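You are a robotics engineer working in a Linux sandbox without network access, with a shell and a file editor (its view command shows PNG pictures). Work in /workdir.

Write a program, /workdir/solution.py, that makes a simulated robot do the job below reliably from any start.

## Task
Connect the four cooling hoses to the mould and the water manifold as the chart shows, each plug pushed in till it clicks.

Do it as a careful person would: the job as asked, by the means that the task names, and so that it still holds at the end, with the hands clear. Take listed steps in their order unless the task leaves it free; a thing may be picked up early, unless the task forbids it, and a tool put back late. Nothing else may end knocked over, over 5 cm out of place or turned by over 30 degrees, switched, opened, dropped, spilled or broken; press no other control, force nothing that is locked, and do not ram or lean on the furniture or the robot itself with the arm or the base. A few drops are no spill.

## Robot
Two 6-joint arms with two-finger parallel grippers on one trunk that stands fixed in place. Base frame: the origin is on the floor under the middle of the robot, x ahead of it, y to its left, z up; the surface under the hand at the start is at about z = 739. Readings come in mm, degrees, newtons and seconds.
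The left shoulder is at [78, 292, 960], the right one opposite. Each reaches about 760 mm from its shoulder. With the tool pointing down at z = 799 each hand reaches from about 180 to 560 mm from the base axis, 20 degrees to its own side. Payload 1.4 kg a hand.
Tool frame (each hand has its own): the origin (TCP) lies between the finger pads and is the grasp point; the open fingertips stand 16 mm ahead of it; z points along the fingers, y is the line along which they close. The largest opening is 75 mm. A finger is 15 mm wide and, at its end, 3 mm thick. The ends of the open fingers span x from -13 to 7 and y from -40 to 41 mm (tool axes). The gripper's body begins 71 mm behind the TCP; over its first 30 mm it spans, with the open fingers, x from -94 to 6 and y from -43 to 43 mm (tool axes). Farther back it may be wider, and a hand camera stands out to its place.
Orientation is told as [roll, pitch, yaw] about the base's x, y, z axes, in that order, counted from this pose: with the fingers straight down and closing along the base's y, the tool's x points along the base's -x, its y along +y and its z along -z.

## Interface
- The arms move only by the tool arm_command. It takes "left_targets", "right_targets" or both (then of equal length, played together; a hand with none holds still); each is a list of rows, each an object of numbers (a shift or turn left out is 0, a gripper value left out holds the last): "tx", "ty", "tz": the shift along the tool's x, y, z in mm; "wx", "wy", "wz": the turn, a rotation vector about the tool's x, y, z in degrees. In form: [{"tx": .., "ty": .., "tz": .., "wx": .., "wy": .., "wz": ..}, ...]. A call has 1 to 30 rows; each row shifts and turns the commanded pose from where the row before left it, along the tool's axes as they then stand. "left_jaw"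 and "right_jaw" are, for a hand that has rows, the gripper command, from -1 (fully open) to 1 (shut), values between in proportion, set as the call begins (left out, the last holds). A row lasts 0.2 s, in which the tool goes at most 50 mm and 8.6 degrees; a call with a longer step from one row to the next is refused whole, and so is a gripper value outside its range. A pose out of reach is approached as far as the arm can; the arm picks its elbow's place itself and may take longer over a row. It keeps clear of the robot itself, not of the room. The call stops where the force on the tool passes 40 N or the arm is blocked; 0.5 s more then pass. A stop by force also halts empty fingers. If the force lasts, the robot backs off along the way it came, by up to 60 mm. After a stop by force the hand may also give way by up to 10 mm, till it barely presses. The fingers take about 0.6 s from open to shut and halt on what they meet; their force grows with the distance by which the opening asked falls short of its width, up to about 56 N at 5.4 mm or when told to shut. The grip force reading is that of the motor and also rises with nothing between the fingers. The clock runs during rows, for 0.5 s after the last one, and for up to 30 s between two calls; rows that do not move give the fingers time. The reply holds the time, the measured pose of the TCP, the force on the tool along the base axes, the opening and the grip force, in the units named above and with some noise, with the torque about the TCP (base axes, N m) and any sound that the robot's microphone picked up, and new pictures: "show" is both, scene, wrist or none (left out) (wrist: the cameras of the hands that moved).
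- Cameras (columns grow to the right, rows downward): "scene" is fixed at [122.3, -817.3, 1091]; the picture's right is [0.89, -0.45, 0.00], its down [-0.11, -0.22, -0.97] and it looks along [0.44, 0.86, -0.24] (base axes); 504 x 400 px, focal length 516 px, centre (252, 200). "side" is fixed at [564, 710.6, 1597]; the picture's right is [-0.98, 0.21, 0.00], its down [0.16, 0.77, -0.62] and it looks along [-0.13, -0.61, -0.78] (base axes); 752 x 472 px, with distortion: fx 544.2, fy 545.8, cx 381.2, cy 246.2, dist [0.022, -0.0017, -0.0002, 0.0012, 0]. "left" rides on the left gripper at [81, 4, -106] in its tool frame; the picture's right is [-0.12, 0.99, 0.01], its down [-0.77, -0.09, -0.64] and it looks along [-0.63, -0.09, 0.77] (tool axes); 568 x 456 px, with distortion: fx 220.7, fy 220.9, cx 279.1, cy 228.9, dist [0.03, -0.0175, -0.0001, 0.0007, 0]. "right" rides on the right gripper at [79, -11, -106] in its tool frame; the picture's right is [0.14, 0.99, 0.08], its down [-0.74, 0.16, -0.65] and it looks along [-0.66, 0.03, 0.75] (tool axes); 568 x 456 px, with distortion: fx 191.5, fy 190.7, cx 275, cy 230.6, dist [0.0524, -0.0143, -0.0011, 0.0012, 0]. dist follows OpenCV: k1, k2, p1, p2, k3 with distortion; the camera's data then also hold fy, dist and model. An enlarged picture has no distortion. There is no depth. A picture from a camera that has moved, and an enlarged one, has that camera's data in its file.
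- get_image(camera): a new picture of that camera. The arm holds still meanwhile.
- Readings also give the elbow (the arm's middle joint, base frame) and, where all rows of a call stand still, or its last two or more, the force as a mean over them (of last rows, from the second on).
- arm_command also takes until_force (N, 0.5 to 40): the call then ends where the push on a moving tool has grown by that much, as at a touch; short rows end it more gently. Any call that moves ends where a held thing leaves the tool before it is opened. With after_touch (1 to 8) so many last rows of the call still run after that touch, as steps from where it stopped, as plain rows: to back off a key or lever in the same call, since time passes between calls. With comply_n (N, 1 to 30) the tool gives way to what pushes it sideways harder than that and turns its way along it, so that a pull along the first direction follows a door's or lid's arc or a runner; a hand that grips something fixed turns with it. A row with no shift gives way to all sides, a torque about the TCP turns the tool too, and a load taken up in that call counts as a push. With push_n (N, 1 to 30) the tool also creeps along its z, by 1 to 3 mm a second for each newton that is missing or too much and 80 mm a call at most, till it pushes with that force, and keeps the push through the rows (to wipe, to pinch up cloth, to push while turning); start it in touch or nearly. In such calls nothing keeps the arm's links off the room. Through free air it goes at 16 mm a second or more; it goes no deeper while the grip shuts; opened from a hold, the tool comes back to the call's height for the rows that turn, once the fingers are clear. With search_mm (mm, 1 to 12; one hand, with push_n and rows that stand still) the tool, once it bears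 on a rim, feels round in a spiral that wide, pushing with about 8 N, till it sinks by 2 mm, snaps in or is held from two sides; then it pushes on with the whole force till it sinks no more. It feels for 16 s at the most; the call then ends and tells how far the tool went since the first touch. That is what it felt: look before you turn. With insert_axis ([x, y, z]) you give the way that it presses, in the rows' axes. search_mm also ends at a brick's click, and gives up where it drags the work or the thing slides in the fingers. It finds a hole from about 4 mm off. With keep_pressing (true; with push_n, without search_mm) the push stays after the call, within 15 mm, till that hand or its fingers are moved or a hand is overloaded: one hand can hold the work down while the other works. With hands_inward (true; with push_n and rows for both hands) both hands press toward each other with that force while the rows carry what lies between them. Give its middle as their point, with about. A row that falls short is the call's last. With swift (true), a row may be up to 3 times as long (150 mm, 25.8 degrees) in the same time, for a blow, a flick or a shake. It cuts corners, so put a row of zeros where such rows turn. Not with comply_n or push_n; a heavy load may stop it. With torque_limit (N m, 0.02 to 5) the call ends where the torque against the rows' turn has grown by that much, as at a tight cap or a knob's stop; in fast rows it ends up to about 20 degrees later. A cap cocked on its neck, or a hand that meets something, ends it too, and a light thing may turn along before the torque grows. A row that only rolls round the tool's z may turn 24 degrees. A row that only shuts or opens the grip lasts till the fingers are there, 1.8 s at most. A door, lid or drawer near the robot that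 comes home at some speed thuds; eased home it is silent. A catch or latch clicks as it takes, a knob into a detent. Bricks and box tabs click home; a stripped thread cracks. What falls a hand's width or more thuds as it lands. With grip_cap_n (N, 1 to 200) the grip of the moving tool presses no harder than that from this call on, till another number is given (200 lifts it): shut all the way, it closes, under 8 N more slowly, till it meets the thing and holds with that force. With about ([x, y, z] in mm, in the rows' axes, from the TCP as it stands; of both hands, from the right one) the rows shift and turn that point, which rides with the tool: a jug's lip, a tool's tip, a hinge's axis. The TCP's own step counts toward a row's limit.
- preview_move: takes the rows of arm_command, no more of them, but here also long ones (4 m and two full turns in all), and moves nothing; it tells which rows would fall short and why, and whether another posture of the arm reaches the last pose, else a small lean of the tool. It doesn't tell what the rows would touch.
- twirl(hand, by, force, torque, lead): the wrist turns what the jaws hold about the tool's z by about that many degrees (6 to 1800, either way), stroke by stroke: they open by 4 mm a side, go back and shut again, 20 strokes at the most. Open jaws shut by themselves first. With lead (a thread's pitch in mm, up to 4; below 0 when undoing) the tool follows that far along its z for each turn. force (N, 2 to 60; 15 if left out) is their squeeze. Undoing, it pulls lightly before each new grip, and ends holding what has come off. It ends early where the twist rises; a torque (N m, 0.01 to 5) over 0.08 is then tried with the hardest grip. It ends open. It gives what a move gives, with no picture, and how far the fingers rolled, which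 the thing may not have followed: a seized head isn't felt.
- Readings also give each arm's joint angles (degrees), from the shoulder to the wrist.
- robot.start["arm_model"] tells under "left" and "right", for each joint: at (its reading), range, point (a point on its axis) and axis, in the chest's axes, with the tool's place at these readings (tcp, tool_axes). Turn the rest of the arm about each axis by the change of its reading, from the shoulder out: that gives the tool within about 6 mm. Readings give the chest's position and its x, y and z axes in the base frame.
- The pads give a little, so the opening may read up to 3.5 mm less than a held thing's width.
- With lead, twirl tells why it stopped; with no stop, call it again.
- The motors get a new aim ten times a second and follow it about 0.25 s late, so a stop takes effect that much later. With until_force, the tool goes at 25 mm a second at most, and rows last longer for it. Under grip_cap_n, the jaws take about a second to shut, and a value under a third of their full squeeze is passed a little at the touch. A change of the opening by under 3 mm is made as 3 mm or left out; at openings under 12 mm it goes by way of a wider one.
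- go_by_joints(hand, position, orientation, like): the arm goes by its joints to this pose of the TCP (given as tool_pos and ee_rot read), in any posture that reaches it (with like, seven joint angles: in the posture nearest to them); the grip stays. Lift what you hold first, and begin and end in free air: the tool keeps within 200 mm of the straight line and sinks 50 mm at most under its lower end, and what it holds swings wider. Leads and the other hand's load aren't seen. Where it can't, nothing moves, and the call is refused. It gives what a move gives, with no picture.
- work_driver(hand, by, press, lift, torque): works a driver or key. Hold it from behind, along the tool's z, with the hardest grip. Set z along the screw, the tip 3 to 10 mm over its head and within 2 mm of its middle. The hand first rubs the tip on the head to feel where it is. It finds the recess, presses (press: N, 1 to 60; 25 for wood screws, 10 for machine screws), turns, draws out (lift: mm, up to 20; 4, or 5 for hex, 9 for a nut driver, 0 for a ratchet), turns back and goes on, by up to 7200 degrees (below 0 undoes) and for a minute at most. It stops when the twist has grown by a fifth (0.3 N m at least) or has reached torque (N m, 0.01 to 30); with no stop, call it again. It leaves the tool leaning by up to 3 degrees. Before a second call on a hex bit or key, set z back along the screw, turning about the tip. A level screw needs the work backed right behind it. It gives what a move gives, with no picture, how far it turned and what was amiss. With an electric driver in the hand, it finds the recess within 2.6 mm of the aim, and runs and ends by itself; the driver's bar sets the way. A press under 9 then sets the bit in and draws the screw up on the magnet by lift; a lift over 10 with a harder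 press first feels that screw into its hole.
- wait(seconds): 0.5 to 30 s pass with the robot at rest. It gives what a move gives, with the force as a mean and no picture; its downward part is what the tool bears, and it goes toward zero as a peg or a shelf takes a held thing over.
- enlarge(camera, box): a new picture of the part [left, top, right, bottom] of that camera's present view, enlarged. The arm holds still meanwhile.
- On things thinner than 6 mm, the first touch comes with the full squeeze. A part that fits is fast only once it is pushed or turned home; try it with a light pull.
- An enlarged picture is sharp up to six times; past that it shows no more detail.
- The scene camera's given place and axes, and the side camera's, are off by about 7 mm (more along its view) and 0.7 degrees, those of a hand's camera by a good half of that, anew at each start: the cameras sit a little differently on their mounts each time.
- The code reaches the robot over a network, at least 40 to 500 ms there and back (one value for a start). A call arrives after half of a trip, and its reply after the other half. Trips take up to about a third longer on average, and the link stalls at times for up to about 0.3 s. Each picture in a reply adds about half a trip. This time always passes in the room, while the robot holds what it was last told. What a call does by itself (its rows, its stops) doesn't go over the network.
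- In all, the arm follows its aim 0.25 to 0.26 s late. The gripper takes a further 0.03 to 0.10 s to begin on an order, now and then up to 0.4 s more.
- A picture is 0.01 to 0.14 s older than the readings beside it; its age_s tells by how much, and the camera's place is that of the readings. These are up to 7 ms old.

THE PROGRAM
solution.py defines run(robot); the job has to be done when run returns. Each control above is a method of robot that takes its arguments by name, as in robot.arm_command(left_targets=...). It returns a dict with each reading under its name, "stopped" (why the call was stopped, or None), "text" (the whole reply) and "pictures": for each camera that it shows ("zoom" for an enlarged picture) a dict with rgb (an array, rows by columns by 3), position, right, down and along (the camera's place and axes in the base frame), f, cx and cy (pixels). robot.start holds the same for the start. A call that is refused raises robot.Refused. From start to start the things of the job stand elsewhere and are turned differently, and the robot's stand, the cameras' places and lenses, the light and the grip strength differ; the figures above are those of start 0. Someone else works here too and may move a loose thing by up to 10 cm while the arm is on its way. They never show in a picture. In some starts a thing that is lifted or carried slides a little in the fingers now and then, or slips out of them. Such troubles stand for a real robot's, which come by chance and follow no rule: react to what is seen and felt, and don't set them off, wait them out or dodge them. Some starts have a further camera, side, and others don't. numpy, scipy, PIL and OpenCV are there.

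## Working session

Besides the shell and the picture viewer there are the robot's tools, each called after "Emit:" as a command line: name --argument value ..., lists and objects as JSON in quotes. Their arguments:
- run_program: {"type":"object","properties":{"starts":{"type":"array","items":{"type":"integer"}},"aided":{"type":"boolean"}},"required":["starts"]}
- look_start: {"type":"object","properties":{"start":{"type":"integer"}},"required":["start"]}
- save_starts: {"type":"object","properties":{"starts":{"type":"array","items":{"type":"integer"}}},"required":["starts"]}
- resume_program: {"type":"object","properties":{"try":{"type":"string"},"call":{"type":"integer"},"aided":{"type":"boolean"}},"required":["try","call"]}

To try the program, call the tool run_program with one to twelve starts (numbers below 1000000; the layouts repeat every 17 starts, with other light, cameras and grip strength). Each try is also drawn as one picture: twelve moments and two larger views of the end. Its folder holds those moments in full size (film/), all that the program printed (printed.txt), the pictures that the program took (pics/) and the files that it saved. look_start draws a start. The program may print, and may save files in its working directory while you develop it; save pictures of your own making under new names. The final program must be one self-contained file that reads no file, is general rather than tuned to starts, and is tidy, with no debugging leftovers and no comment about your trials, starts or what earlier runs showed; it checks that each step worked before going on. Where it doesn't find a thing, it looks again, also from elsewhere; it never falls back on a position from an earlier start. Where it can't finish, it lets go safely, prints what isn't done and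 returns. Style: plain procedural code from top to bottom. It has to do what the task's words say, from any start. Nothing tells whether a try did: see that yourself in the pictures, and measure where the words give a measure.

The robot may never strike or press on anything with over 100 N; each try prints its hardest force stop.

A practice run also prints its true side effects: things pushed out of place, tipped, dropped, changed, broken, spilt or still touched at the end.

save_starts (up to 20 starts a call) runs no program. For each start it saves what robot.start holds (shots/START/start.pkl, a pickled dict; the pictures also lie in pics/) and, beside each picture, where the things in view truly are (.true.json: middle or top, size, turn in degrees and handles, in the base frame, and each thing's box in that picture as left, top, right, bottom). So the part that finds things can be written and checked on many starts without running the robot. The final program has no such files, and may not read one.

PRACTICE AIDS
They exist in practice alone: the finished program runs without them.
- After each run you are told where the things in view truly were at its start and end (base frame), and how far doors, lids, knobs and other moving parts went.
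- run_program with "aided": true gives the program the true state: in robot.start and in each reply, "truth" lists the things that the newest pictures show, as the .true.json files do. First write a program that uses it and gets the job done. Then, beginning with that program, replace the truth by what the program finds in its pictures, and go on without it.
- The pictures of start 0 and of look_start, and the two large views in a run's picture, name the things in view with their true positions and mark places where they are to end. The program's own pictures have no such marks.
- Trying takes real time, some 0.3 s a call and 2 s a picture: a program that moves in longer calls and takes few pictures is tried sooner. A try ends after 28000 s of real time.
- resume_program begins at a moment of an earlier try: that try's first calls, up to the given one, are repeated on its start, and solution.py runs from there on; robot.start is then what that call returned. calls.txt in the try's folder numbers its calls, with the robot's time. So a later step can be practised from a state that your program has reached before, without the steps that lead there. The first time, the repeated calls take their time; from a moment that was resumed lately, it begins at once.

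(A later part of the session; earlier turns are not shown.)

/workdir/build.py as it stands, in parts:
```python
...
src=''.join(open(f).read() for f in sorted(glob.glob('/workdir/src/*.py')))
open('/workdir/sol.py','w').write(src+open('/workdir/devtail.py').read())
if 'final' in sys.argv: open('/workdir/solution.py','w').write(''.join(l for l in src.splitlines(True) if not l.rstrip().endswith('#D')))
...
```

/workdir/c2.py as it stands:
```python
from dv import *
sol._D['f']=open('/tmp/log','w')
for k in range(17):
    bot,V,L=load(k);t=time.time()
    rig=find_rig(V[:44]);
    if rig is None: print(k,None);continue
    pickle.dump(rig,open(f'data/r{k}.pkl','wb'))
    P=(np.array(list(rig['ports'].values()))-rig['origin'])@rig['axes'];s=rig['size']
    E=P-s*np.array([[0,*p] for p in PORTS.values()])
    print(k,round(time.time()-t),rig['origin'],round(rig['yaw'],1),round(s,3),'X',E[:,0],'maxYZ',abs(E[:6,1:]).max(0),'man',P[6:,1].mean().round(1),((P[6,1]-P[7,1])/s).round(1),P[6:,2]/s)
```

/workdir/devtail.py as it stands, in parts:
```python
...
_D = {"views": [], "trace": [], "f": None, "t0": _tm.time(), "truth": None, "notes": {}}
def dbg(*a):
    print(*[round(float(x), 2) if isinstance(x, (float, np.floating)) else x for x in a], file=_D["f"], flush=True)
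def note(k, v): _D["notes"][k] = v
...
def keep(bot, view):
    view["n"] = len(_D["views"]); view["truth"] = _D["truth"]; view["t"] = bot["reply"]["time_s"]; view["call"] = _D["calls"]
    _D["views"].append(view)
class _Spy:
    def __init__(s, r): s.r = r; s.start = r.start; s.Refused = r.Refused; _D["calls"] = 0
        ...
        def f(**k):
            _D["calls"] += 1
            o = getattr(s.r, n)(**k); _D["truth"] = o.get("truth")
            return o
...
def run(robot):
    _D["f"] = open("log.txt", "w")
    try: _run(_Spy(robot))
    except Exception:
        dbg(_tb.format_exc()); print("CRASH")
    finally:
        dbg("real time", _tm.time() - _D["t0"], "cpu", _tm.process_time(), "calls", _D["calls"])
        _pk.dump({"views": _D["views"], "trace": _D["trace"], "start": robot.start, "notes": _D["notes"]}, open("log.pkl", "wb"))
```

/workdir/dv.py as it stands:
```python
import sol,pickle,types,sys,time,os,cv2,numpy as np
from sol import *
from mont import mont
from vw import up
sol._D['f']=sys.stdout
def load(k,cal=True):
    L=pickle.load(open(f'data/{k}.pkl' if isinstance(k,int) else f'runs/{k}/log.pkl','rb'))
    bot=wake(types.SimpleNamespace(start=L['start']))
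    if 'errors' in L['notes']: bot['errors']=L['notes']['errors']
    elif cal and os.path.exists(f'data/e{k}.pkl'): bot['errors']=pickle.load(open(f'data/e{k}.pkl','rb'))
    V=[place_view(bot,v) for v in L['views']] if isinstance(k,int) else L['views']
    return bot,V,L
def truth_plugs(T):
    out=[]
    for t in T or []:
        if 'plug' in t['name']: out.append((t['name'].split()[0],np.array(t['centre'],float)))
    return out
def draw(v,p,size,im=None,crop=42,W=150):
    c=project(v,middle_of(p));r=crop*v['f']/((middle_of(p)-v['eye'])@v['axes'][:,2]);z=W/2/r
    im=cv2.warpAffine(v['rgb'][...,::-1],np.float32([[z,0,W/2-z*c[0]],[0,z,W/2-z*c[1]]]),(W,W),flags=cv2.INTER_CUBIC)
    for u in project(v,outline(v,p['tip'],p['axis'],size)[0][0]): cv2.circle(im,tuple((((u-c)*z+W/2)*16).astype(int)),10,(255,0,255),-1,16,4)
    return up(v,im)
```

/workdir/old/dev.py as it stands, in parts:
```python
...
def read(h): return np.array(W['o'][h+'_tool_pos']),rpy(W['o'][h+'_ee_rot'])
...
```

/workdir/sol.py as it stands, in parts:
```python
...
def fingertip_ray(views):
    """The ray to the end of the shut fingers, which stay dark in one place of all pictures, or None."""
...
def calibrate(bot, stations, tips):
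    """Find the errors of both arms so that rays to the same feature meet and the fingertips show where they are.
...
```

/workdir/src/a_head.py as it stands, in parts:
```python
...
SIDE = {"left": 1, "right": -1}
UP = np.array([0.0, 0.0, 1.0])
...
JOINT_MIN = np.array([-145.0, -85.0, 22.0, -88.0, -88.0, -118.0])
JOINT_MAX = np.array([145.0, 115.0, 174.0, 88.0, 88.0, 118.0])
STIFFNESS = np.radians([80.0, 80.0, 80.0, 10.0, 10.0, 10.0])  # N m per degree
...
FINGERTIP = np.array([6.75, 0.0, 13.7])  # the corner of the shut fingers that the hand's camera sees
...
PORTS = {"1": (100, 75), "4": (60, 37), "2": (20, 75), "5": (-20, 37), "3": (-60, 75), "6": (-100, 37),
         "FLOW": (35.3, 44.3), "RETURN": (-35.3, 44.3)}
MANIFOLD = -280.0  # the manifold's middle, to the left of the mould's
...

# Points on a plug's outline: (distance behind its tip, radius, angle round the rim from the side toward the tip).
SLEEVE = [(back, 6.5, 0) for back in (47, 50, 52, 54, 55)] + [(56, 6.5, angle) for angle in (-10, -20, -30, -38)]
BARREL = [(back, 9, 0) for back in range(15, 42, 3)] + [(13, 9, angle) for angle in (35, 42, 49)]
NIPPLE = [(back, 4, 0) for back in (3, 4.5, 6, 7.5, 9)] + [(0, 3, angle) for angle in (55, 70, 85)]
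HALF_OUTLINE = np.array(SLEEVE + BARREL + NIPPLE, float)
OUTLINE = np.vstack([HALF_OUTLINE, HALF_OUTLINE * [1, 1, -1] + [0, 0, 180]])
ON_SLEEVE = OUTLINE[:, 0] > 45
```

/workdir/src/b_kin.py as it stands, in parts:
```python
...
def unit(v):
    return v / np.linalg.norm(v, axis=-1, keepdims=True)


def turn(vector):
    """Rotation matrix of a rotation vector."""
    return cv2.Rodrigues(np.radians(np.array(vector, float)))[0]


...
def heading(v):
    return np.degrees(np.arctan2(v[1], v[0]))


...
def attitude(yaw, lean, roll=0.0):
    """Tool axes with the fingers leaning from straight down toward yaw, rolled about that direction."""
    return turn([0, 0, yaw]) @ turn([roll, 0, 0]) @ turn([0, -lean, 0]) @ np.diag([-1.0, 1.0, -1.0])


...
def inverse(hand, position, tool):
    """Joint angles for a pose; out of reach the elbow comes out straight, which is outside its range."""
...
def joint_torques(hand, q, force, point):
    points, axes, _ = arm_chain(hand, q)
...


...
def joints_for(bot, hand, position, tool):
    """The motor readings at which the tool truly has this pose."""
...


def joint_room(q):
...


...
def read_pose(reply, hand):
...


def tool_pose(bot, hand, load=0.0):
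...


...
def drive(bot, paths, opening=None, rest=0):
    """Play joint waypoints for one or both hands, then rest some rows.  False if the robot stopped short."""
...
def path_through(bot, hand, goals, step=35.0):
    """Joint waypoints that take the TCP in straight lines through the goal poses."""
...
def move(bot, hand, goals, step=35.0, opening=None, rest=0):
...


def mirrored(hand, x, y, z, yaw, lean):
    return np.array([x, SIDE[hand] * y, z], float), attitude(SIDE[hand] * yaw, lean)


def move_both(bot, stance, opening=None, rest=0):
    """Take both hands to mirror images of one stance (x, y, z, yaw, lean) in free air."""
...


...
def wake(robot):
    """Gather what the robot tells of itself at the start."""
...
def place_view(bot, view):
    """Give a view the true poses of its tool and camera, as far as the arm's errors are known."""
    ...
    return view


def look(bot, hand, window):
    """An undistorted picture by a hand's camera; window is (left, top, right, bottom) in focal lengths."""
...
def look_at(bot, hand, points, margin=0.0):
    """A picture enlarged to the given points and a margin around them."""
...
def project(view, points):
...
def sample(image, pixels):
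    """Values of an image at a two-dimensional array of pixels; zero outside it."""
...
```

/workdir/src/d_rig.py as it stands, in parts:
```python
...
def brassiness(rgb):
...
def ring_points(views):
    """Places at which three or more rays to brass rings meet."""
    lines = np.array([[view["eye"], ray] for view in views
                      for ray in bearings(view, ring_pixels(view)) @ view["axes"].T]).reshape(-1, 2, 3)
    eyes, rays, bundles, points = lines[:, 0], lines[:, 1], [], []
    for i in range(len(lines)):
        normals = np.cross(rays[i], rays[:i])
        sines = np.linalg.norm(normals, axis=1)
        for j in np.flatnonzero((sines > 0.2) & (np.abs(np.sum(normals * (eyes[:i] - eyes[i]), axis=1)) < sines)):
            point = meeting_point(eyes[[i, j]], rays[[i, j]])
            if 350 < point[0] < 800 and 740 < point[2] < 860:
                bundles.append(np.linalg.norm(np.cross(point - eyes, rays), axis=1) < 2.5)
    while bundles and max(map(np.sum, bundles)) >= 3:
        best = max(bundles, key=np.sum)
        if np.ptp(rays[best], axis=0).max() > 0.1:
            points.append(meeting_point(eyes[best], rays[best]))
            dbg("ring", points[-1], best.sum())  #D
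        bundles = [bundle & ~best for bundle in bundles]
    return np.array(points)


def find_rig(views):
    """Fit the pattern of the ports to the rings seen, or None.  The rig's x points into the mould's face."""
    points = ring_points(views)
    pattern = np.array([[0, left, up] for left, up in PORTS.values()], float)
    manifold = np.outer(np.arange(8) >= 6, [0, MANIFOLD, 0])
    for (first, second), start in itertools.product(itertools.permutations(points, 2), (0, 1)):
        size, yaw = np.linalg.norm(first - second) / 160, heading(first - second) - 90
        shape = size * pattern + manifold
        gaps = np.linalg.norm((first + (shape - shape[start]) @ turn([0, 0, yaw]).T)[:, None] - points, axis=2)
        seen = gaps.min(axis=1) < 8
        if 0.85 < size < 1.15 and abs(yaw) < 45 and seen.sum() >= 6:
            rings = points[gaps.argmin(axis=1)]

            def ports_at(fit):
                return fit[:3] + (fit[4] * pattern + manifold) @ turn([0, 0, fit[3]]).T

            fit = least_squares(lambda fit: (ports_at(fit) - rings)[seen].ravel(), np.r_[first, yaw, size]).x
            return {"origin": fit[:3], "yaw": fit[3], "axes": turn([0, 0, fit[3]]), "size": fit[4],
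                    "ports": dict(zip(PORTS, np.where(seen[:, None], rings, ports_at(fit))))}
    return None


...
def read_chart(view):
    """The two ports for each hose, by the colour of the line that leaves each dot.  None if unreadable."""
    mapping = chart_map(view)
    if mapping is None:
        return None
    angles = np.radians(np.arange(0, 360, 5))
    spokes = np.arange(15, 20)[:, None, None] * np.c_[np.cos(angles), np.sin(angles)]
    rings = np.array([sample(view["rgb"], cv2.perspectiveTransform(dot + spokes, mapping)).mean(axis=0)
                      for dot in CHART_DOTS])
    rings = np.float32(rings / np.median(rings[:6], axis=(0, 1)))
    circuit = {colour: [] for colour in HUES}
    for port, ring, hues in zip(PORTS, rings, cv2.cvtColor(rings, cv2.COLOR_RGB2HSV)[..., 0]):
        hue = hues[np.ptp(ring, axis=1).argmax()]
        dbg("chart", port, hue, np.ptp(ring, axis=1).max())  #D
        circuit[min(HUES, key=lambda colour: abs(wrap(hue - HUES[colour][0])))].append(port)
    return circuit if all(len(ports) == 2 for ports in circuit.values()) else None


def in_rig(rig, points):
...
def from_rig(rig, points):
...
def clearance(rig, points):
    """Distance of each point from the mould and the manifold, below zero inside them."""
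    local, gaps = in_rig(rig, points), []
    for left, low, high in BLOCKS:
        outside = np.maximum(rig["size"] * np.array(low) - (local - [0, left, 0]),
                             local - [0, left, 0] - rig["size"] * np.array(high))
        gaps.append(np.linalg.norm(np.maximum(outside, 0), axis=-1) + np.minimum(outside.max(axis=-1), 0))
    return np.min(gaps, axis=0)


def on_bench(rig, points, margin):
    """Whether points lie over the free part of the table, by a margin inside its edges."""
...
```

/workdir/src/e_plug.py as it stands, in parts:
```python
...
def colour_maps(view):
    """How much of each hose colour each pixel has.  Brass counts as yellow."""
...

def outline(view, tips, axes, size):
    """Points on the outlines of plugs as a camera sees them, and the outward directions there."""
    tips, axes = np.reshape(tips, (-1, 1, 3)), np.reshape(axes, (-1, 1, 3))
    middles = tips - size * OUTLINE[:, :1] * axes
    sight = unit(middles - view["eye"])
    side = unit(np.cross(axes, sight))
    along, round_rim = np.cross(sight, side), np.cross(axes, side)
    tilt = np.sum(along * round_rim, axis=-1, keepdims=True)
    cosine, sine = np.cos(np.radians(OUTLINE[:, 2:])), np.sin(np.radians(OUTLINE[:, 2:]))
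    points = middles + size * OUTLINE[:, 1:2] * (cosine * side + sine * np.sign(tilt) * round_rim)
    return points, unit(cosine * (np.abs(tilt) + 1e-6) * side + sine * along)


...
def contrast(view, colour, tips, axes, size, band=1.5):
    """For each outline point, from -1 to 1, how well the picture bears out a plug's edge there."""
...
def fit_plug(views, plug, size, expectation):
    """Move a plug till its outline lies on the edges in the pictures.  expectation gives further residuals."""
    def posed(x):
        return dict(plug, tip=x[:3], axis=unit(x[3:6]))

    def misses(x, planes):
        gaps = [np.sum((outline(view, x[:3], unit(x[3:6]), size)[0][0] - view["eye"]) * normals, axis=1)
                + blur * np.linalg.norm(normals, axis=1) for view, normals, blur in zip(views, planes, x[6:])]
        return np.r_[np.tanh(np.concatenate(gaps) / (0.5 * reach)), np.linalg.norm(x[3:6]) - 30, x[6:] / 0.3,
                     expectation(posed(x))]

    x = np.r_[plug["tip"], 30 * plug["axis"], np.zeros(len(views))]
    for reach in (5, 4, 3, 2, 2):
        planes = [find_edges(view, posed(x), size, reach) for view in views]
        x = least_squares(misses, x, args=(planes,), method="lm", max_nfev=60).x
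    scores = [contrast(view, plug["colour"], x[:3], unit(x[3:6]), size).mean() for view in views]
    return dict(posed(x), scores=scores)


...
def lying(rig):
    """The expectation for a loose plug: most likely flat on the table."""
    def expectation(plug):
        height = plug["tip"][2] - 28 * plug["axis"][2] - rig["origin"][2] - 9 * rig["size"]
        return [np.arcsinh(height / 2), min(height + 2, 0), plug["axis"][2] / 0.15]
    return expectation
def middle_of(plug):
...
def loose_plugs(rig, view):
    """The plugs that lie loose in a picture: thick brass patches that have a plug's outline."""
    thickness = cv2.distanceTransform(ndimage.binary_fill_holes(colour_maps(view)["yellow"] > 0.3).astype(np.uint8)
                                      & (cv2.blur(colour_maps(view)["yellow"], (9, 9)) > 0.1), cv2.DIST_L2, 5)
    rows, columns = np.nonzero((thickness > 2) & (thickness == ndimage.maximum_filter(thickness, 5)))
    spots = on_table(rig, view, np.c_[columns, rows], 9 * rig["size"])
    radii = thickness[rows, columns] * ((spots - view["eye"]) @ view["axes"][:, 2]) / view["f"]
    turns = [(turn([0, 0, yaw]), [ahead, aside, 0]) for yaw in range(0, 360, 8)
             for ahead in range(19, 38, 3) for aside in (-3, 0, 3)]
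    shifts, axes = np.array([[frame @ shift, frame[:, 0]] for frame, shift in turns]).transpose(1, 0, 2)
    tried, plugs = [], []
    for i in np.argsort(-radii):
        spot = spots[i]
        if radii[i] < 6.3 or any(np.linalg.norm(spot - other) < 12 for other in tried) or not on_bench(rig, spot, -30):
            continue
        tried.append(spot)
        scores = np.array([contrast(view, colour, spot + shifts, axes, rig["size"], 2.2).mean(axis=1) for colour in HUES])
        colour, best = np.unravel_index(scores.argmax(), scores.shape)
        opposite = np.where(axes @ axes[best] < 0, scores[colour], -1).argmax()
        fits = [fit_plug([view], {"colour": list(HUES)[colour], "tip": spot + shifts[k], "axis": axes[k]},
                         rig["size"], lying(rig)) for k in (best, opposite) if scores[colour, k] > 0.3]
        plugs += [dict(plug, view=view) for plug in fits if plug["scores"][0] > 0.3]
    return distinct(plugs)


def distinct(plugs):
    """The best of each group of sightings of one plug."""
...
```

```bash
cd /workdir && python3 - <<'E'
s=open('src/a_head.py').read()
s=s.replace(', 75)',', 74)').replace(', 37)',', 36)').replace('44.3','43.3')
a=s.index('# Points on a plug')
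s=s[:a]+'''# Points on a plug's outline: (distance behind its tip, radius, angle round the rim from the side toward the tip).
SLEEVE = [(back, 6.3, 0) for back in (45, 48, 50, 52, 53)] + [(54.1, 6.3, angle) for angle in (-10, -20, -30, -38)]
BARREL = [(back, 8.7, 0) for back in range(15, 41, 3)] + [(12.6, 8.7, angle) for angle in (35, 42, 49)]
NIPPLE = [(back, 3.9, 0) for back in (3, 4.5, 6, 7.5, 9)] + [(0, 2.9, angle) for angle in (55, 70, 85)]
HALF_OUTLINE = np.array(SLEEVE + BARREL + NIPPLE, float)
OUTLINE = np.vstack([HALF_OUTLINE, HALF_OUTLINE * [1, 1, -1] + [0, 0, 180]])
ON_SLEEVE = OUTLINE[:, 0] > 44
PLUG_RADIUS, SEAT_DEPTH, GRIP_WIDTH = 8.7, 12.6, 16.7

# A plug is held at the back of its barrel, with the hand leaning back so that it clears the mould's top plate.
HOLD_BACK, HOLD_LEAN = 42.5, 33.0
TRAVEL_HEIGHT = 125.0
PARKED = (290, 440, 1000, 0, 10)
WIDE, NARROW = (-1.2, -0.96, 1.2, 0.96), (-0.7, -0.7, 0.7, 0.4)
STANCES = [(400, 250, 1000, -20, 25), (330, 330, 900, -80, 30), (400, 420, 900, -45, 30), (300, 400, 880, -10, 35),
           (380, 300, 900, 45, 30), (380, 200, 900, 85, 30), (400, 130, 900, 15, 38), (370, 130, 890, -55, 52),
           (300, 130, 870, -30, 25), (290, 250, 850, 0, 38), (360, 110, 930, 0, 20), (380, 160, 1080, -5, 65)]
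SHAKE = np.array([1.2, 1.8, 1.8, 1.6, 1.6, 1.6])
'''
open('src/a_head.py','w').write(s)
s=open('src/e_plug.py').read()
s=s.replace('''        height = plug["tip"][2] - 28 * plug["axis"][2] - rig["origin"][2] - 9 * rig["size"]
        return [np.arcsinh(height / 2), min(height + 2, 0), plug["axis"][2] / 0.15]''','''        height = middle_of(plug)[2] - rig["origin"][2] - PLUG_RADIUS * rig["size"]
        return [np.arcsinh(height / 2), min(height + 2, 0), plug["axis"][2] / 0.15]''')
s=s.replace('- 28 * plug["axis"]','- 27 * plug["axis"]').replace('rows], 9 * rig["size"])','rows], PLUG_RADIUS)').replace('range(19, 38, 3)','range(18, 37, 3)').replace("max_nfev=60","max_nfev=25")
s=s.replace('''        if radii[i] < 6.3 or any(np.linalg.norm(spot - other) < 12 for other in tried) or not on_bench(rig, spot, -30):
            continue
''','''        sight = np.linspace(spot, view["eye"], 80)
        if (radii[i] < 6 or any(np.linalg.norm(spot - other) < 12 for other in tried) or not on_bench(rig, spot, -30)
                or clearance(rig, sight).min() < 1):
            continue
''')
s=s.replace('if plug["scores"][0] > 0.3]','if plug["scores"][0] > 0.47]')
open('src/e_plug.py','w').write(s)
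s=open('src/d_rig.py').read()
s=s.replace('''"""Distance of each point from the mould and the manifold, below zero inside them."""''','''"""Distance of each point from the mould, the manifold and the plugs in them; below zero inside."""''')
s=s.replace('''    return np.min(gaps, axis=0)
''','''    for port in rig["seated"]:
        offset = local - in_rig(rig, rig["ports"][port])
        gaps.append(np.linalg.norm(offset - np.clip(offset, [-38, 0, 0], 0), axis=-1) - PLUG_RADIUS)
    return np.min(gaps, axis=0)
''').replace('''"size": fit[4],''','''"size": fit[4], "seated": {},''')
s+='''

def align_to_port(rig, view, port):
    """Shift a view's camera by what it misses the port's brass ring, if that shows clearly."""
    left, up = np.meshgrid(np.arange(-90, 91) / 5, np.arange(-90, 91) / 5)
    offsets = np.dstack([0 * left, left, up]) @ rig["axes"].T
    patch = sample(np.clip(brassiness(view["rgb"]), 0, 0.3), project(view, rig["ports"][port] + offsets))
    ring = np.clip(2.2 - np.abs(np.hypot(left, up) / rig["size"] - 7.5), 0, 1)[35:-35, 35:-35]
    _, score, _, (column, row) = cv2.minMaxLoc(cv2.matchTemplate(patch, ring.astype(np.float32), cv2.TM_CCOEFF_NORMED))
    dbg("  port", view["n"], score, offsets[row + 55, column + 55] @ rig["axes"])  #D
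    if score > 0.65:
        view["eye"] = view["eye"] - offsets[row + 55, column + 55]
    return offsets[row + 55, column + 55] * (score > 0.65)
'''
open('src/d_rig.py','w').write(s)
s=open('src/b_kin.py').read()
s=s.replace('''def mirrored(''','''def settle(bot, hand, position, tool, tolerance=1.0):
    """Bring the tool to rest on a pose, shaking off the joints' friction.  Returns the lead that the command needs."""
    goal, lead = joints_for(bot, hand, position, tool), np.zeros(6)
    for _ in range(3):
        shakes = [goal + lead + SHAKE * (-1) ** i * (1 - i / 16) for i in range(12)]
        if not drive(bot, {hand: shakes + [goal + lead]}, rest=2):
            break
        dbg("  settle", tool_pose(bot, hand)[0] - position)  #D
        if np.linalg.norm(tool_pose(bot, hand)[0] - position) < tolerance:
            break
        lead = lead + np.clip(0.8 * (goal - inverse(hand, *read_pose(bot["reply"], hand))), -1, 1)
    return lead


def mirrored(''')
open('src/b_kin.py','w').write(s)
E
cat > src/f_plan.py <<'E'


# ---------------------------------------------------------------- choosing what to do

def gripper_points(opening):
    """Points on the outside of the fingers, the gripper's body and the camera, in the tool's axes."""
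    depths = [-62, -42, -20, 0, 13.7]
    z, share, side = (grid.ravel() for grid in np.meshgrid(np.linspace(-62, 13.7, 14), np.linspace(0, 1, 5), [-1, 1]))
    front, thickness = np.interp(z, depths, [-85, -50, -33, -17, -6]), np.interp(z, depths, [26, 20, 12, 6, 2.5])
    fingers = np.c_[FINGERTIP[0] + share * (front - FINGERTIP[0]), side * (opening / 2 + thickness), z]
    return np.vstack([fingers, np.mgrid[-94:6:8j, -44:44:7j, -115:-71:4j].reshape(3, -1).T,
                      np.mgrid[30:105:6j, -34:34:5j, -135:-90:4j].reshape(3, -1).T])


def plug_axes(axis, roll=0.0):
    return turn([0, 0, heading(axis)]) @ turn([0, -np.degrees(np.arcsin(axis[2])), 0]) @ turn([roll, 0, 0])


def grasp_pose(rig, plug, grasp):
    """The tool's pose for a grasp of a plug, and the direction from which it comes."""
    axes = plug_axes(plug["axis"], grasp["roll"])
    tool = axes @ attitude(grasp["yaw"], grasp["lean"])
    position = plug["tip"] + axes @ [-grasp["back"] * rig["size"], 0, 5.5]
    corners = np.array([[x, y * (grasp["opening"] / 2 + 2.5), FINGERTIP[2]] for x in (-6, 6.5) for y in (-1, 1)])
    sunk = rig["origin"][2] - 1 - (position + corners @ tool.T)[:, 2].min()
    return position + axes[:, 2] * max(sunk, 0) / axes[2, 2], tool, axes[:, 2]


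def crowding(plug, opening):
    """How much of the places where the fingers come down beside a plug is taken by hoses or plugs, from 0 to 1."""
    view, axes = plug["view"], plug_axes(plug["axis"])
    aside = np.linspace(9, opening / 2 + 4, 8)
    back, left = np.meshgrid(np.arange(-48, -24, 3), np.r_[-aside, aside])
    points = plug["tip"] + np.dstack([back, left, np.full(back.shape, -3)]) @ axes.T
    beside = np.abs(unit(np.cross(points - view["eye"], plug["axis"])) @ (plug["tip"] - view["eye"])) > 10.5
    return np.sum(sample(any_colour(view), project(view, points)) * beside) / (beside.sum() + 1)


def best_grasp(bot, rig, hand, plug, ready, margin=0.0):
    """The cheapest grasp of a plug as (cost, grasp); with ready, only such that it can go straight into a port."""
    holds = [(0, HOLD_LEAN, HOLD_BACK)] if ready else [(0, 33, 34), (0, 15, 30), (0, 0, 28), (180, 0, 26), (180, 25, 22)]
    crowded = {opening: crowding(plug, opening) if "view" in plug else 0 for opening in (30, 22)}
    best = (np.inf, None)
    for (yaw, lean, back), roll, opening in itertools.product(holds, (0, 8, -8, 16, -16, 23, -23, 30, -30), crowded):
        cost = (roll / 10) ** 2 + (30 - opening) / 8 + 40 * crowded[opening] + yaw / 90
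        if cost >= best[0] or (ready and abs(roll) > 20 - margin):
            continue
        grasp = {"hand": hand, "yaw": yaw, "lean": lean, "back": back, "roll": roll, "opening": opening}
        position, tool, upward = grasp_pose(rig, plug, grasp)
        room = min(joint_room(joints_for(bot, hand, position + lift * upward, tool)) for lift in (0, 50))
        if room < 1 + margin:
            continue
        gap = clearance(rig, position + gripper_points(opening) @ tool.T).min() - margin
        cost += max(5 - gap, 0) * 1.5 + max(10 - room, 0) / 4
        if cost < best[0] and gap > (1 if ready else -8):
            best = (cost, grasp)
    return best


def port_pose(rig, port, held, offset):
    """The tool's pose that points the held plug straight at a port, its tip offset from it in the rig's axes."""
    across = unit(np.cross(held["axis"], [0, 1, 0]))
    tool = rig["axes"] @ np.array([held["axis"], np.cross(across, held["axis"]), across])
    return rig["ports"][port] + rig["axes"] @ offset - tool @ held["tip"], tool


def usual_hold(rig):
    tool = attitude(0, HOLD_LEAN)
    return {"tip": tool.T @ [HOLD_BACK * rig["size"], 0, -6.5], "axis": tool.T @ [1, 0, 0]}


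def reach_cost(bot, rig, hand, port):
    """How awkward a port is for a hand; infinite unless it can push there with all the force that it may need."""
    q = joints_for(bot, hand, *port_pose(rig, port, usual_hold(rig), [SEAT_DEPTH + 3, 0, 0]))
    pushing = q + joint_torques(hand, q, 28 * rig["axes"][:, 0], rig["ports"][port]) / STIFFNESS
    return abs(q[0]) / 15 if min(joint_room(q) - 8, joint_room(pushing)) > 0 else np.inf


def choose_step(bot, rig, circuit, plugs, setbacks):
    """The easiest next step as (plug, port, grasp, ready), or None.  Unless ready, the plug must be laid anew first."""
    options = []
    for plug in plugs:
        ports = [port for port in circuit[plug["colour"]] if port not in rig["seated"]]
        mates = [other for other in plugs if other is not plug and other["colour"] == plug["colour"]]
        leftward = (plug["tip"] - mates[0]["tip"] if mates else plug["axis"]) @ rig["axes"][:, 1]
        span = np.linalg.norm(np.subtract(*[rig["ports"][port] for port in circuit[plug["colour"]]]))
        for port in ports[:1] if leftward > 0 else ports[-1:]:
            turn_cost = (span / 25 + 3 * (PORTS[port][1] > 50) + 6 * len(ports) + 10 * (1 - plug["scores"][0])
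                         + 7 * setbacks.count(port))
            for hand, ready in itertools.product(HANDS, (True, False)):
                cost, grasp = best_grasp(bot, rig, hand, plug, ready)
                cost += turn_cost + (reach_cost(bot, rig, hand, port) if ready else 15)
                options.append((cost, plug, port, grasp, ready))
    options = sorted((option for option in options if option[0] < np.inf), key=lambda option: option[0])
    dbg("options", [(round(o[0]), o[2], o[3]["hand"][0], o[4]) for o in options[:7]])  #D
    return options[0][1:] if options else None


def laying_pose(bot, rig, views, plug, port, grasp, anchor):
    """The tool's pose for laying a held plug down in a free place from which a hand can take it to its port."""
    here, places = in_rig(rig, middle_of(plug)), []
    for ahead, shift, swing in itertools.product((-80, -105, -130, -155), range(-390, 391, 30), range(-150, 180, 30)):
        middle = from_rig(rig, [ahead, here[1] + shift, PLUG_RADIUS + 2])
        axes = turn([0, 0, heading(plug["axis"]) + swing])
        pushed_back = max((middle_of(plug) - middle) @ plug["axis"], 0)
        slack = np.inf if anchor is None else max(np.linalg.norm(middle_of(plug) - anchor), 190)
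        if on_bench(rig, middle, 30) and (anchor is None or np.linalg.norm(middle - anchor) < slack):
            places.append((np.linalg.norm(middle - middle_of(plug)) + pushed_back + 1.5 * abs(swing), middle, axes))
    patch = np.mgrid[-30:20:11j, -25:25:11j, -5:-5:1j].reshape(3, -1).T
    patches = np.array([middle + patch @ axes.T for _, middle, axes in places])
    taken = np.max([sample(any_colour(view) - colour_maps(view)[plug["colour"]] * 0.7, project(view, patches))
                    for view in views], axis=0).mean(axis=1)
    takers = [hand for hand in HANDS if reach_cost(bot, rig, hand, port) < np.inf]
    for margin, i in itertools.product((10, 3, None), np.argsort([place[0] for place in places] + 1000 * taken)):
        laid = {"tip": places[i][1] + 27 * places[i][2][:, 0], "axis": places[i][2][:, 0]}
        position, tool, _ = grasp_pose(rig, laid, dict(grasp, roll=0))
        if (joint_room(joints_for(bot, grasp["hand"], position, tool)) > 2
                and clearance(rig, position + gripper_points(30) @ tool.T).min() > 8
                and (margin is None or any(best_grasp(bot, rig, hand, laid, True, margin)[1] for hand in takers))):
            dbg("  lay at", in_rig(rig, places[i][1]), heading(laid["axis"]), margin)  #D
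            return position, tool
    return grasp_pose(rig, plug, grasp)[:2]
E
cat > src/g_act.py <<'E'


# ---------------------------------------------------------------- handling the plugs

def at_height(rig, position, height):
    return np.r_[position[:2], rig["origin"][2] + height]


def holding(bot, rig, hand):
    return abs(bot["reply"][hand + "_width"] - GRIP_WIDTH * rig["size"]) < 2


def let_go(bot, rig, hand):
    """Open the fingers a little and take the hand up and away."""
    position, tool = tool_pose(bot, hand)
    move(bot, hand, [(position, tool)], opening=max(26, bot["reply"][hand + "_width"] + 6), rest=3)
    clear = position + 30 * unit(UP - tool[:, 2])
    move(bot, hand, [(clear, tool)], step=10)
    move(bot, hand, [(at_height(rig, clear - 30 * tool[:, 2], 170), tool)], step=20)


def pick(bot, rig, plug, grasp, ready):
    """Look closely at a plug from two sides and close the fingers on it.  Returns the plug and grasp, or None."""
    hand, size = grasp["hand"], rig["size"]
    facing = attitude(heading(plug["axis"]) + grasp["yaw"], 8)
    move(bot, hand, [(at_height(rig, middle_of(plug), 165), facing)], opening=30, rest=3)
    above = look_at(bot, hand, middle_of(plug), 65)
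    near = [other for other in loose_plugs(rig, above)
            if other["colour"] == plug["colour"] and np.linalg.norm(middle_of(other) - middle_of(plug)) < 50]
    grasp = best_grasp(bot, rig, hand, near[0], ready)[1] if near else None
    dbg("  above", above["n"], [(in_rig(rig, p["tip"]), p["scores"]) for p in near], grasp)  #D
    if grasp is None:
        return None
    position, tool, upward = grasp_pose(rig, near[0], grasp)
    move(bot, hand, [(position + 130 * upward, tool), (position + 70 * upward, tool)], opening=grasp["opening"], rest=3)
    behind = look_at(bot, hand, middle_of(near[0]), 50)
    nearer = near[0]["tip"] + np.arange(-8, 70, 1.5)[:, None] * unit(above["eye"] - middle_of(near[0]))
    scores = contrast(behind, plug["colour"], nearer, near[0]["axis"], size, 2.2).mean(axis=1)
    plug = fit_plug([above, behind], dict(near[0], tip=nearer[scores.argmax()]), size, lying(rig))
    grasp = best_grasp(bot, rig, hand, plug, ready)[1]
    dbg("  behind", behind["n"], in_rig(rig, plug["tip"]), np.degrees(plug["axis"][2]), *plug["scores"], grasp)  #D
    if grasp is None or min(plug["scores"]) < 0.25:
        return None
    position, tool, upward = grasp_pose(rig, plug, grasp)
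    if not move(bot, hand, [(position + 50 * upward, tool), (position + 24 * upward, tool)], 15, grasp["opening"]):
        return None
    lead = settle(bot, hand, position + 24 * upward, tool, 1.3)
    descent = [joints_for(bot, hand, position + lift * upward, tool) + lead for lift in (19, 14, 9, 4, 0, -2)]
    if not drive(bot, {hand: descent}, rest=1):
        return None
    dbg("  down", (tool_pose(bot, hand)[0] - position) @ plug_axes(plug["axis"]))  #D
    drive(bot, {hand: descent[-1:]}, opening=0, rest=5)
    dbg("  shut", (tool_pose(bot, hand)[0] - position) @ plug_axes(plug["axis"]), bot["reply"][hand + "_width"] / size)  #D
    return (plug, grasp) if bot["reply"][hand + "_width"] > 4 else None


def carry(bot, rig, hand, goal, anchor):
    """Take a held plug over the other hoses to a pose, without stretching its hose from a seated end."""
    position, tool = tool_pose(bot, hand)
    reach = np.inf if anchor is None else max(np.linalg.norm(position - anchor), np.linalg.norm(goal[0] - anchor), 170)

    def aloft(point):
        local = in_rig(rig, point)
        point = from_rig(rig, [np.clip(local[0], -150, -78), local[1], TRAVEL_HEIGHT])
        if anchor is not None:
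            level = at_height(rig, anchor, TRAVEL_HEIGHT)
            spare = np.sqrt(reach ** 2 - (level[2] - anchor[2]) ** 2)
            point = level + (point - level) * min(spare / np.linalg.norm(point - level), 1)
        return point

    upward = unit(UP - tool[:, 1] * tool[2, 1])
    return (move(bot, hand, [(position + 25 * upward, tool)], step=10)
            and move(bot, hand, [(aloft(position), tool), (aloft(goal[0]), goal[1])], step=22)
            and bot["reply"][hand + "_width"] > 4
            and move(bot, hand, [goal], step=14, rest=1))


def watch_from(bot, rig, hand, port, bearing):
    """Bring the free hand to where its camera sees a port from the side."""
    yaw = rig["yaw"] - SIDE[hand] * bearing
    for distance in range(150, 400, 15):
        position = at_height(rig, rig["ports"][port] - 35 * rig["axes"][:, 0] - distance * turn([0, 0, yaw])[:, 0], 140)
        if joint_room(joints_for(bot, hand, position, attitude(yaw, 54))) > 8:
            break
    move(bot, hand, [(position + 40 * UP, attitude(yaw, 54)), (position, attitude(yaw, 54))], opening=70, rest=3)


def measure_hold(bot, rig, hand, port, held, colour):
    """See with both cameras how the plug lies in the fingers before its port.  None if it can't be made out."""
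    watcher = HANDS[hand == "left"]
    for bearing in (55, 40, 68):
        watch_from(bot, rig, watcher, port, bearing)
        position, tool = tool_pose(bot, hand)
        plug = {"colour": colour, "tip": position + tool @ held["tip"], "axis": tool @ held["axis"]}
        scene = [rig["ports"][port], plug["tip"] - 56 * plug["axis"]]
        side, own = look_at(bot, watcher, scene, 25), look_at(bot, hand, scene, 20)
        align_to_port(rig, side, port)
        drift = align_to_port(rig, own, port)
        own["trusted"] = OUTLINE[:, :1] > 51
        position, tool = own["tool"][0] - drift, own["tool"][1]

        def between_fingers(plug):
            return [(plug["tip"] - 36 * plug["axis"] - position) @ tool[:, 1] / 0.3, plug["axis"] @ tool[:, 1] / 0.03]

        guesses = [(middle_of(plug) + tool @ [x, 0, z], tool @ turn([0, pitch, 0]) @ held["axis"])
                   for x in range(-14, 15, 2) for z in range(-12, 13, 2) for pitch in range(-24, 25, 4)]
        middles, axes = np.transpose(guesses, (1, 0, 2))
        best = contrast(side, colour, middles + 27 * axes, axes, rig["size"], 2).mean(axis=1).argmax()
        plug = fit_plug([side, own], dict(plug, tip=middles[best] + 27 * axes[best], axis=axes[best]), rig["size"],
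                        between_fingers)
        note(("hold", side["n"]), plug)  #D
        dbg("  hold", side["n"], plug["scores"][0], (plug["tip"] - position) @ tool @ attitude(0, HOLD_LEAN).T, np.degrees(plug["axis"] @ tool @ attitude(0, HOLD_LEAN).T)[1:])  #D
        if plug["scores"][0] > 0.35:
            return {"tip": tool.T @ (plug["tip"] - position - drift), "axis": tool.T @ plug["axis"]}
    return None


def fits_at_port(bot, rig, hand, port, held):
    """Whether a plug held so is held firmly and can go home without the hand meeting the mould or the table."""
    position, tool = port_pose(rig, port, held, [SEAT_DEPTH * rig["size"], 0, 0])
    points = position + gripper_points(GRIP_WIDTH) @ tool.T
    dbg("  fits", clearance(dict(rig, seated={}), points).min(), clearance(rig, points).min())  #D
    return (clearance(dict(rig, seated={}), points).min() > 0.5 and in_rig(rig, points)[:, 2].min() > 10
            and position[2] - rig["ports"][port][2] < 13 and joint_room(joints_for(bot, hand, position, tool)) > 2)


def push_home(bot, rig, hand, port, held, aim):
    """Enter the port and push harder and harder, straight through the plug, till it clicks."""
    def joints(depth, force=0.0):
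        q = joints_for(bot, hand, *port_pose(rig, port, held, [depth, *aim]))
        return np.clip(q + lead + force * torques / STIFFNESS, JOINT_MIN, JOINT_MAX)

    def tip_at(force):
        position, tool = tool_pose(bot, hand, -force * torques)
        return (position + tool @ held["tip"] - rig["ports"][port]) @ rig["axes"]

    before = port_pose(rig, port, held, [-7, *aim])
    torques = joint_torques(hand, joints_for(bot, hand, *before), rig["axes"][:, 0], rig["ports"][port])
    move(bot, hand, [port_pose(rig, port, held, [-18, *aim]), before], step=8)
    lead = settle(bot, hand, *before)
    drive(bot, {hand: [joints(depth) + SHAKE * 0.4 * (-1) ** depth for depth in range(-5, 5)] + [joints(5)]}, rest=1)
    dbg("  entered", aim, tip_at(0))  #D
    clicked, force = False, 0.0
    while not clicked and force < 31 and holding(bot, rig, hand) and not bot["reply"]["stopped"]:
        force += 3
        depth = np.clip(tip_at(0)[0], 0, 20)
        drive(bot, {hand: [joints(depth, force - 1.5), joints(depth, force)]}, rest=1)
        clicked = any(sound in bot["reply"]["text"] for sound in ("snap", "click"))
        felt = np.linalg.norm(bot["reply"][hand + "_contact_force"])
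        dbg("  push", force, tip_at(force), felt)  #D
        if felt > 35.5 or (force >= 12 and tip_at(force)[0] < 2.5) or np.linalg.norm(tip_at(force)[1:]) > 12:
            break
    depth = np.clip(tip_at(force)[0], 0, 20)
    if not bot["reply"]["stopped"]:
        drive(bot, {hand: [joints(depth, less) for less in np.linspace(force, 0, 8)]}, rest=1)
    dbg("  eased", tip_at(0), clicked)  #D
    if not clicked:
        drive(bot, {hand: [joints(back) for back in np.linspace(min(depth, tip_at(0)[0]), -20, 8)]})
    return clicked


def plug_in(bot, rig, hand, port, colour, anchor):
    """Carry the held plug to its port and push it in.  True once it has clicked."""
    held = usual_hold(rig)
    showing = [-35, 0.45 * (bot["mount"][hand][0][1] + bot["errors"][hand][10]), -8]
    if not carry(bot, rig, hand, port_pose(rig, port, held, showing), anchor):
        return False
    for aim in ((0, 0), (0, 0), (0, -2), (2, 0), (-2, 0), (0, 2)):
        move(bot, hand, [port_pose(rig, port, held, showing)], step=10)
        held = measure_hold(bot, rig, hand, port, held, colour) if holding(bot, rig, hand) else None
        if held is None or not fits_at_port(bot, rig, hand, port, held):
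            return False
        if push_home(bot, rig, hand, port, held, aim):
            return True
    return False
E
cat > src/z_run.py <<'E'


# ---------------------------------------------------------------- the job

def get_bearings(bot):
    """Look round from many stances, measure the arms' errors, and find the rig."""
    stations, rig = [], None
    for shift in ((0, 0, 0, 0, 0), (-30, 30, 15, -8, -4)):
        for stance in STANCES:
            move_both(bot, np.add(stance, shift), opening=0, rest=3)
            stations += [[look(bot, hand, WIDE), look(bot, hand, NARROW)] for hand in HANDS]
        tips = {hand: fingertip_ray([narrow for _, narrow in stations if narrow["hand"] == hand]) for hand in HANDS}
        miss = calibrate(bot, stations, {hand: ray for hand, ray in tips.items() if ray is not None})
        rig = find_rig([place_view(bot, view) for views in stations for view in views])
        dbg("calibrated", miss, bot["errors"], rig)  #D
        note("errors", bot["errors"]); note("rig", rig)  #D
        if rig is not None and miss < 1:
            break
    return rig


def get_circuit(bot, rig):
    """Read the chart that stands behind the manifold, till two pictures agree."""
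    readings = []
    for stance, margin in itertools.product((STANCES[-1], (420, 250, 1100, -10, 60), (330, 120, 1050, 0, 65)), (170, 300)):
        move_both(bot, stance, rest=2)
        for hand in HANDS:
            circuit = read_chart(look_at(bot, hand, from_rig(rig, [[280, MANIFOLD + left, 170] for left in (-90, 90)]), margin))
            if circuit is not None and circuit in readings:
                return circuit
            readings.append(circuit)
    return None


def survey(bot, rig, variant):
    """Pictures of the whole table from above, each variant from another place."""
    ahead, aside, yaw = ((-150, 200, 0), (-100, 300, 0), (-190, 130, 0), (-80, 150, -25), (-200, 350, 20))[variant % 5]
    paths = {}
    for hand in HANDS:
        left = in_rig(rig, np.array([400, SIDE[hand] * aside, 0]))[1]
        paths[hand] = path_through(bot, hand, [(from_rig(rig, [ahead, left, 260]), attitude(SIDE[hand] * yaw, 0))])
    drive(bot, paths, opening=0, rest=3)
    return [look_at(bot, hand, np.array([[x, SIDE[hand] * y, rig["origin"][2]] for x in (220, 620) for y in strip]))
            for hand in HANDS for strip in ((-100, 350), (230, 680))]


def seated_gap(bot, rig, port):
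    """How far a port's plug is seen to stand out from home, from where the hands are; None if it isn't seen."""
    axis = rig["axes"][:, 0]
    home = {"colour": rig["seated"][port], "tip": rig["ports"][port] + SEAT_DEPTH * rig["size"] * axis, "axis": axis}

    def in_line(plug):
        return np.r_[np.cross(plug["tip"] - home["tip"], axis) / 1.5, np.cross(plug["axis"], axis) / 0.05]

    fits = [fit_plug([look_at(bot, hand, middle_of(home), 50)], home, rig["size"], in_line) for hand in HANDS]
    dbg("  seated", port, [(round(float(f["scores"][0]), 2), round(float((home["tip"] - f["tip"]) @ axis), 1)) for f in fits])  #D
    best = max(fits, key=lambda fit: fit["scores"][0])
    return (home["tip"] - best["tip"]) @ axis if best["scores"][0] > 0.3 else None


def do_step(bot, rig, circuit, views, plug, port, grasp, ready):
    """Pick a plug up and put it into its port or, failing that, in a better place.  True if that went as meant."""
    hand, colour = grasp["hand"], plug["colour"]
    anchors = [rig["ports"][other] - 50 * rig["axes"][:, 0] for other in circuit[colour] if other in rig["seated"]]
    anchor = anchors[0] if anchors else None
    other_hand = HANDS[hand == "left"]
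    move(bot, other_hand, [mirrored(other_hand, *PARKED)])
    picked, done = pick(bot, rig, plug, grasp, ready), False
    if picked and ready and holding(bot, rig, hand):
        done = plug_in(bot, rig, hand, port, colour, anchor)
        move(bot, other_hand, [mirrored(other_hand, *PARKED)])
    if done:
        rig["seated"][port] = colour
    elif picked and bot["reply"][hand + "_width"] > 4:
        done = carry(bot, rig, hand, laying_pose(bot, rig, views, picked[0], port, picked[1], anchor), anchor) and not ready
    let_go(bot, rig, hand)
    return done


def connect_hoses(bot, rig, circuit):
    setbacks, variant = [], 0
    for _ in range(22):
        views = survey(bot, rig, variant)
        plugs = distinct([plug for view in views for plug in loose_plugs(rig, view)])
        dbg("SURVEY", views[0]["n"], "call", _D["calls"], [(p["colour"][0], *in_rig(rig, middle_of(p)).round().astype(int).tolist(), round(heading(p["axis"])), round(100 * p["scores"][0])) for p in plugs])  #D
        if len(rig["seated"]) == len(PORTS):
            for port in rig["seated"]:
                seated_gap(bot, rig, port)
            return
        step = choose_step(bot, rig, circuit, plugs, setbacks)
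        if step is None:
            variant += 1
            continue
        done = do_step(bot, rig, circuit, views, *step)
        dbg("STEP", step[0]["colour"], step[1], step[2]["hand"], "ready" if step[3] else "relay", done)  #D
        if not done:
            setbacks.append(step[1])
            variant += 1


def run(robot):
    bot = wake(robot)
    rig = get_bearings(bot)
    circuit = get_circuit(bot, rig)
    dbg(circuit)  #D
    connect_hoses(bot, rig, circuit)
    move_both(bot, PARKED)
    print("Connected:", rig["seated"])
E
python3 - <<'E'
s=open('/workdir/src/e_plug.py').read()
s=s.replace('''def outline(''','''def any_colour(view):
    return sum(colour_maps(view).values())


def outline(''',1)
open('/workdir/src/e_plug.py','w').write(s)
s=open('/workdir/src/d_rig.py').read()
s=''.join(l for l in s.splitlines(True) if 'dbg("ring"' not in l and 'dbg("chart"' not in l)
open('/workdir/src/d_rig.py','w').write(s)
s=open('/workdir/devtail.py').read()
s=s.replace('''        _pk.dump(''','''        for v in _D["views"]: v.pop("maps", None)
        _pk.dump(''').replace('''    _D["views"].append(view)''','''    _D["views"].append(view)
    for v in _D["views"][:-30]: v.pop("maps", None)''')
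open('/workdir/devtail.py','w').write(s)
E
python3 build.py; python3 c2.py >/dev/null; cat > c5.py <<'E'
from dv import *
C={'yellow':['2','6'],'green':['5','3'],'red':['4','RETURN'],'blue':['1','FLOW']}
for k in eval(sys.argv[1]):
    bot,V,L=load(k);rig=pickle.load(open(f'data/r{k}.pkl','rb'));t=time.time()
    P=distinct([p for v in V[40:44] for p in loose_plugs(rig,v)]);t1=time.time()
    print(k,len(P),[''.join(h[0] for h in HANDS if reach_cost(bot,rig,h,p)<99) for p in PORTS],end=' ')
    st=choose_step(bot,rig,C,P,[])
    if k in (8,10): laying_pose(bot,rig,V[40:44],st[0],st[1],st[2],None);print(t1-t,time.time()-t1)
E
export OMP_NUM_THREADS=1; python3 c5.py 'range(0,9)' > /tmp/a & OMP_NUM_THREADS=1 python3 c5.py 'range(9,17)' >/tmp/b; wait; cat /tmp/a /tmp/b | tr -d "'," | sed 's/True/T/g;s/False/F/g'
```

```text
0 8 [l l l lr lr lr lr r] options [(22 6 l T) (22 5 r T) (24 3 r T) (29 4 l T) (29 FLOW l T) (30 1 l T) (32 5 r F)]
1 8 [l l l lr lr lr lr r] options [(23 5 r T) (29 RETURN r T) (30 FLOW l T) (33 3 r F) (33 FLOW r T) (34 1 l T) (35 6 l F)]
2 8 [l l l l lr lr lr r] options [(19 3 l T) (22 6 l T) (29 RETURN r T) (29 1 l T) (30 5 r F) (30 4 l T) (31 FLOW l T)]
3 8 [l l l lr lr lr lr r] options [(26 2 l T) (29 4 l T) (30 FLOW l T) (30 1 l T) (34 3 r F) (36 6 l F) (36 6 r F)]
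4 8 [lr lr lr lr lr lr r r] options [(20 3 r T) (26 6 l T) (27 FLOW r T) (31 1 l T) (31 5 r F) (33 5 l F) (33 3 r F)]
5 8 [l lr lr lr lr lr r r] options [(23 5 r T) (30 RETURN r T) (31 1 l T) (31 4 l T) (31 4 r T) (34 3 r F) (35 5 r F)]
6 8 [lr lr lr lr r r r r] options [(25 5 r T) (29 RETURN r T) (31 4 r T) (32 4 l T) (33 1 r T) (33 5 r F) (33 3 r F)]
7 8 [l l lr lr lr lr r r] options [(21 3 r T) (23 2 l T) (29 4 l T) (30 FLOW r T) (33 3 r F) (36 2 l F) (41 FLOW r F)]
8 8 [l l l l l l lr r] options [(20 6 l T) (22 2 l T) (27 4 l T) (29 FLOW l T) (29 1 l T) (33 6 l F) (33 RETURN r T)]
  lay at [-80.    1.   10.7] -90.53 10
5.059387922286987 0.3702230453491211
9 8 [lr lr lr lr lr lr r r] options [(22 3 r T) (24 2 l T) (30 RETURN r T) (32 FLOW r T) (33 1 r T) (34 3 r F) (34 6 l T)]
10 8 [l l l l l lr lr r] options [(28 4 l T) (29 FLOW l T) (30 1 l T) (32 RETURN r T) (34 5 r F) (34 5 l F) (34 6 l F)]
  lay at [-105.   207.5   10.7] 76.53 10
6.280900716781616 0.4409456253051758
11 8 [l l l l lr lr lr r] options [(19 5 l T) (22 2 l T) (29 FLOW l T) (29 RETURN r T) (29 6 l T) (29 1 l T) (33 5 l F)]
12 8 [l lr lr lr lr lr r r] options [(18 5 r T) (22 6 l T) (22 3 r T) (23 2 l T) (31 1 l T) (31 4 r T) (32 5 r F)]
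13 8 [l l lr lr lr lr r r] options [(18 5 r T) (20 6 l T) (21 3 r T) (23 2 l T) (26 2 r T) (29 5 r F) (30 1 l T)]
14 8 [l l l lr lr lr lr r] options [(22 6 l T) (23 5 r T) (23 3 r T) (27 2 l T) (29 4 l T) (30 FLOW l T) (30 1 l T)]
15 8 [l l l lr lr lr lr r] options [(19 5 r T) (22 3 l T) (23 6 l T) (26 2 l T) (30 FLOW l T) (30 FLOW r T) (31 5 r F)]
16 8 [l lr lr lr lr lr r r] options [(21 6 l T) (23 2 l T) (26 3 r T) (28 FLOW r T) (30 1 l T) (30 5 r F) (31 4 r T)]
```

Emit:
run_program --starts '[0]' --aided true

```text
start 0: the program ran to its end; ended at 1726 s after 871 calls; force stops 1, the hardest at 40 N; side effects: cw blue a on the floor; picture: runs/011_start0/film.png
truly, at the start (base frame, mm): blue hose middle [311.0, 59.0, 744.0]; blue hose plug middle [349.0, 340.0, 748.0], turned -16.0 degrees; blue hose plug middle [307.0, -226.0, 748.0], turned -180.0 degrees; red hose middle [389.0, 82.0, 744.0]; red hose plug middle [412.0, 356.0, 748.0], turned -4.0 degrees; red hose plug middle [363.0, -192.0, 748.0], turned 167.0 degrees; yellow hose middle [457.0, 258.0, 745.0]; yellow hose plug middle [455.0, 404.0, 748.0], turned -164.0 degrees; yellow hose plug middle [421.0, 112.0, 748.0], turned -14.0 degrees; green hose middle [445.0, -163.0, 745.0]; green hose plug middle [456.0, -22.0, 748.0], turned 177.0 degrees; green hose plug middle [450.0, -303.0, 748.0], turned 7.0 degrees
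truly, at the end (base frame, mm): blue hose middle [253.0, -189.0, 35.0]; blue hose plug middle [469.0, -351.0, 8.0], turned -115.0 degrees; blue hose plug middle [167.0, 56.0, 55.0], turned -4.0 degrees; red hose middle [316.0, -3.0, 734.0]; red hose plug middle [248.0, 175.0, 582.0], turned 34.0 degrees; red hose plug middle [461.0, -193.0, 787.0], turned -95.0 degrees; yellow hose middle [330.0, -12.0, 754.0]; yellow hose plug middle [233.0, -75.0, 674.0], turned 50.0 degrees; yellow hose plug middle [472.0, 17.0, 779.0], turned 89.0 degrees; green hose middle [341.0, 51.0, 783.0]; green hose plug middle [234.0, 47.0, 695.0], turned -126.0 degrees; green hose plug middle [474.0, 60.0, 818.0], turned 87.0 degrees
Connected: {'3': 'green', '6': 'yellow', 'RETURN': 'red'}
```

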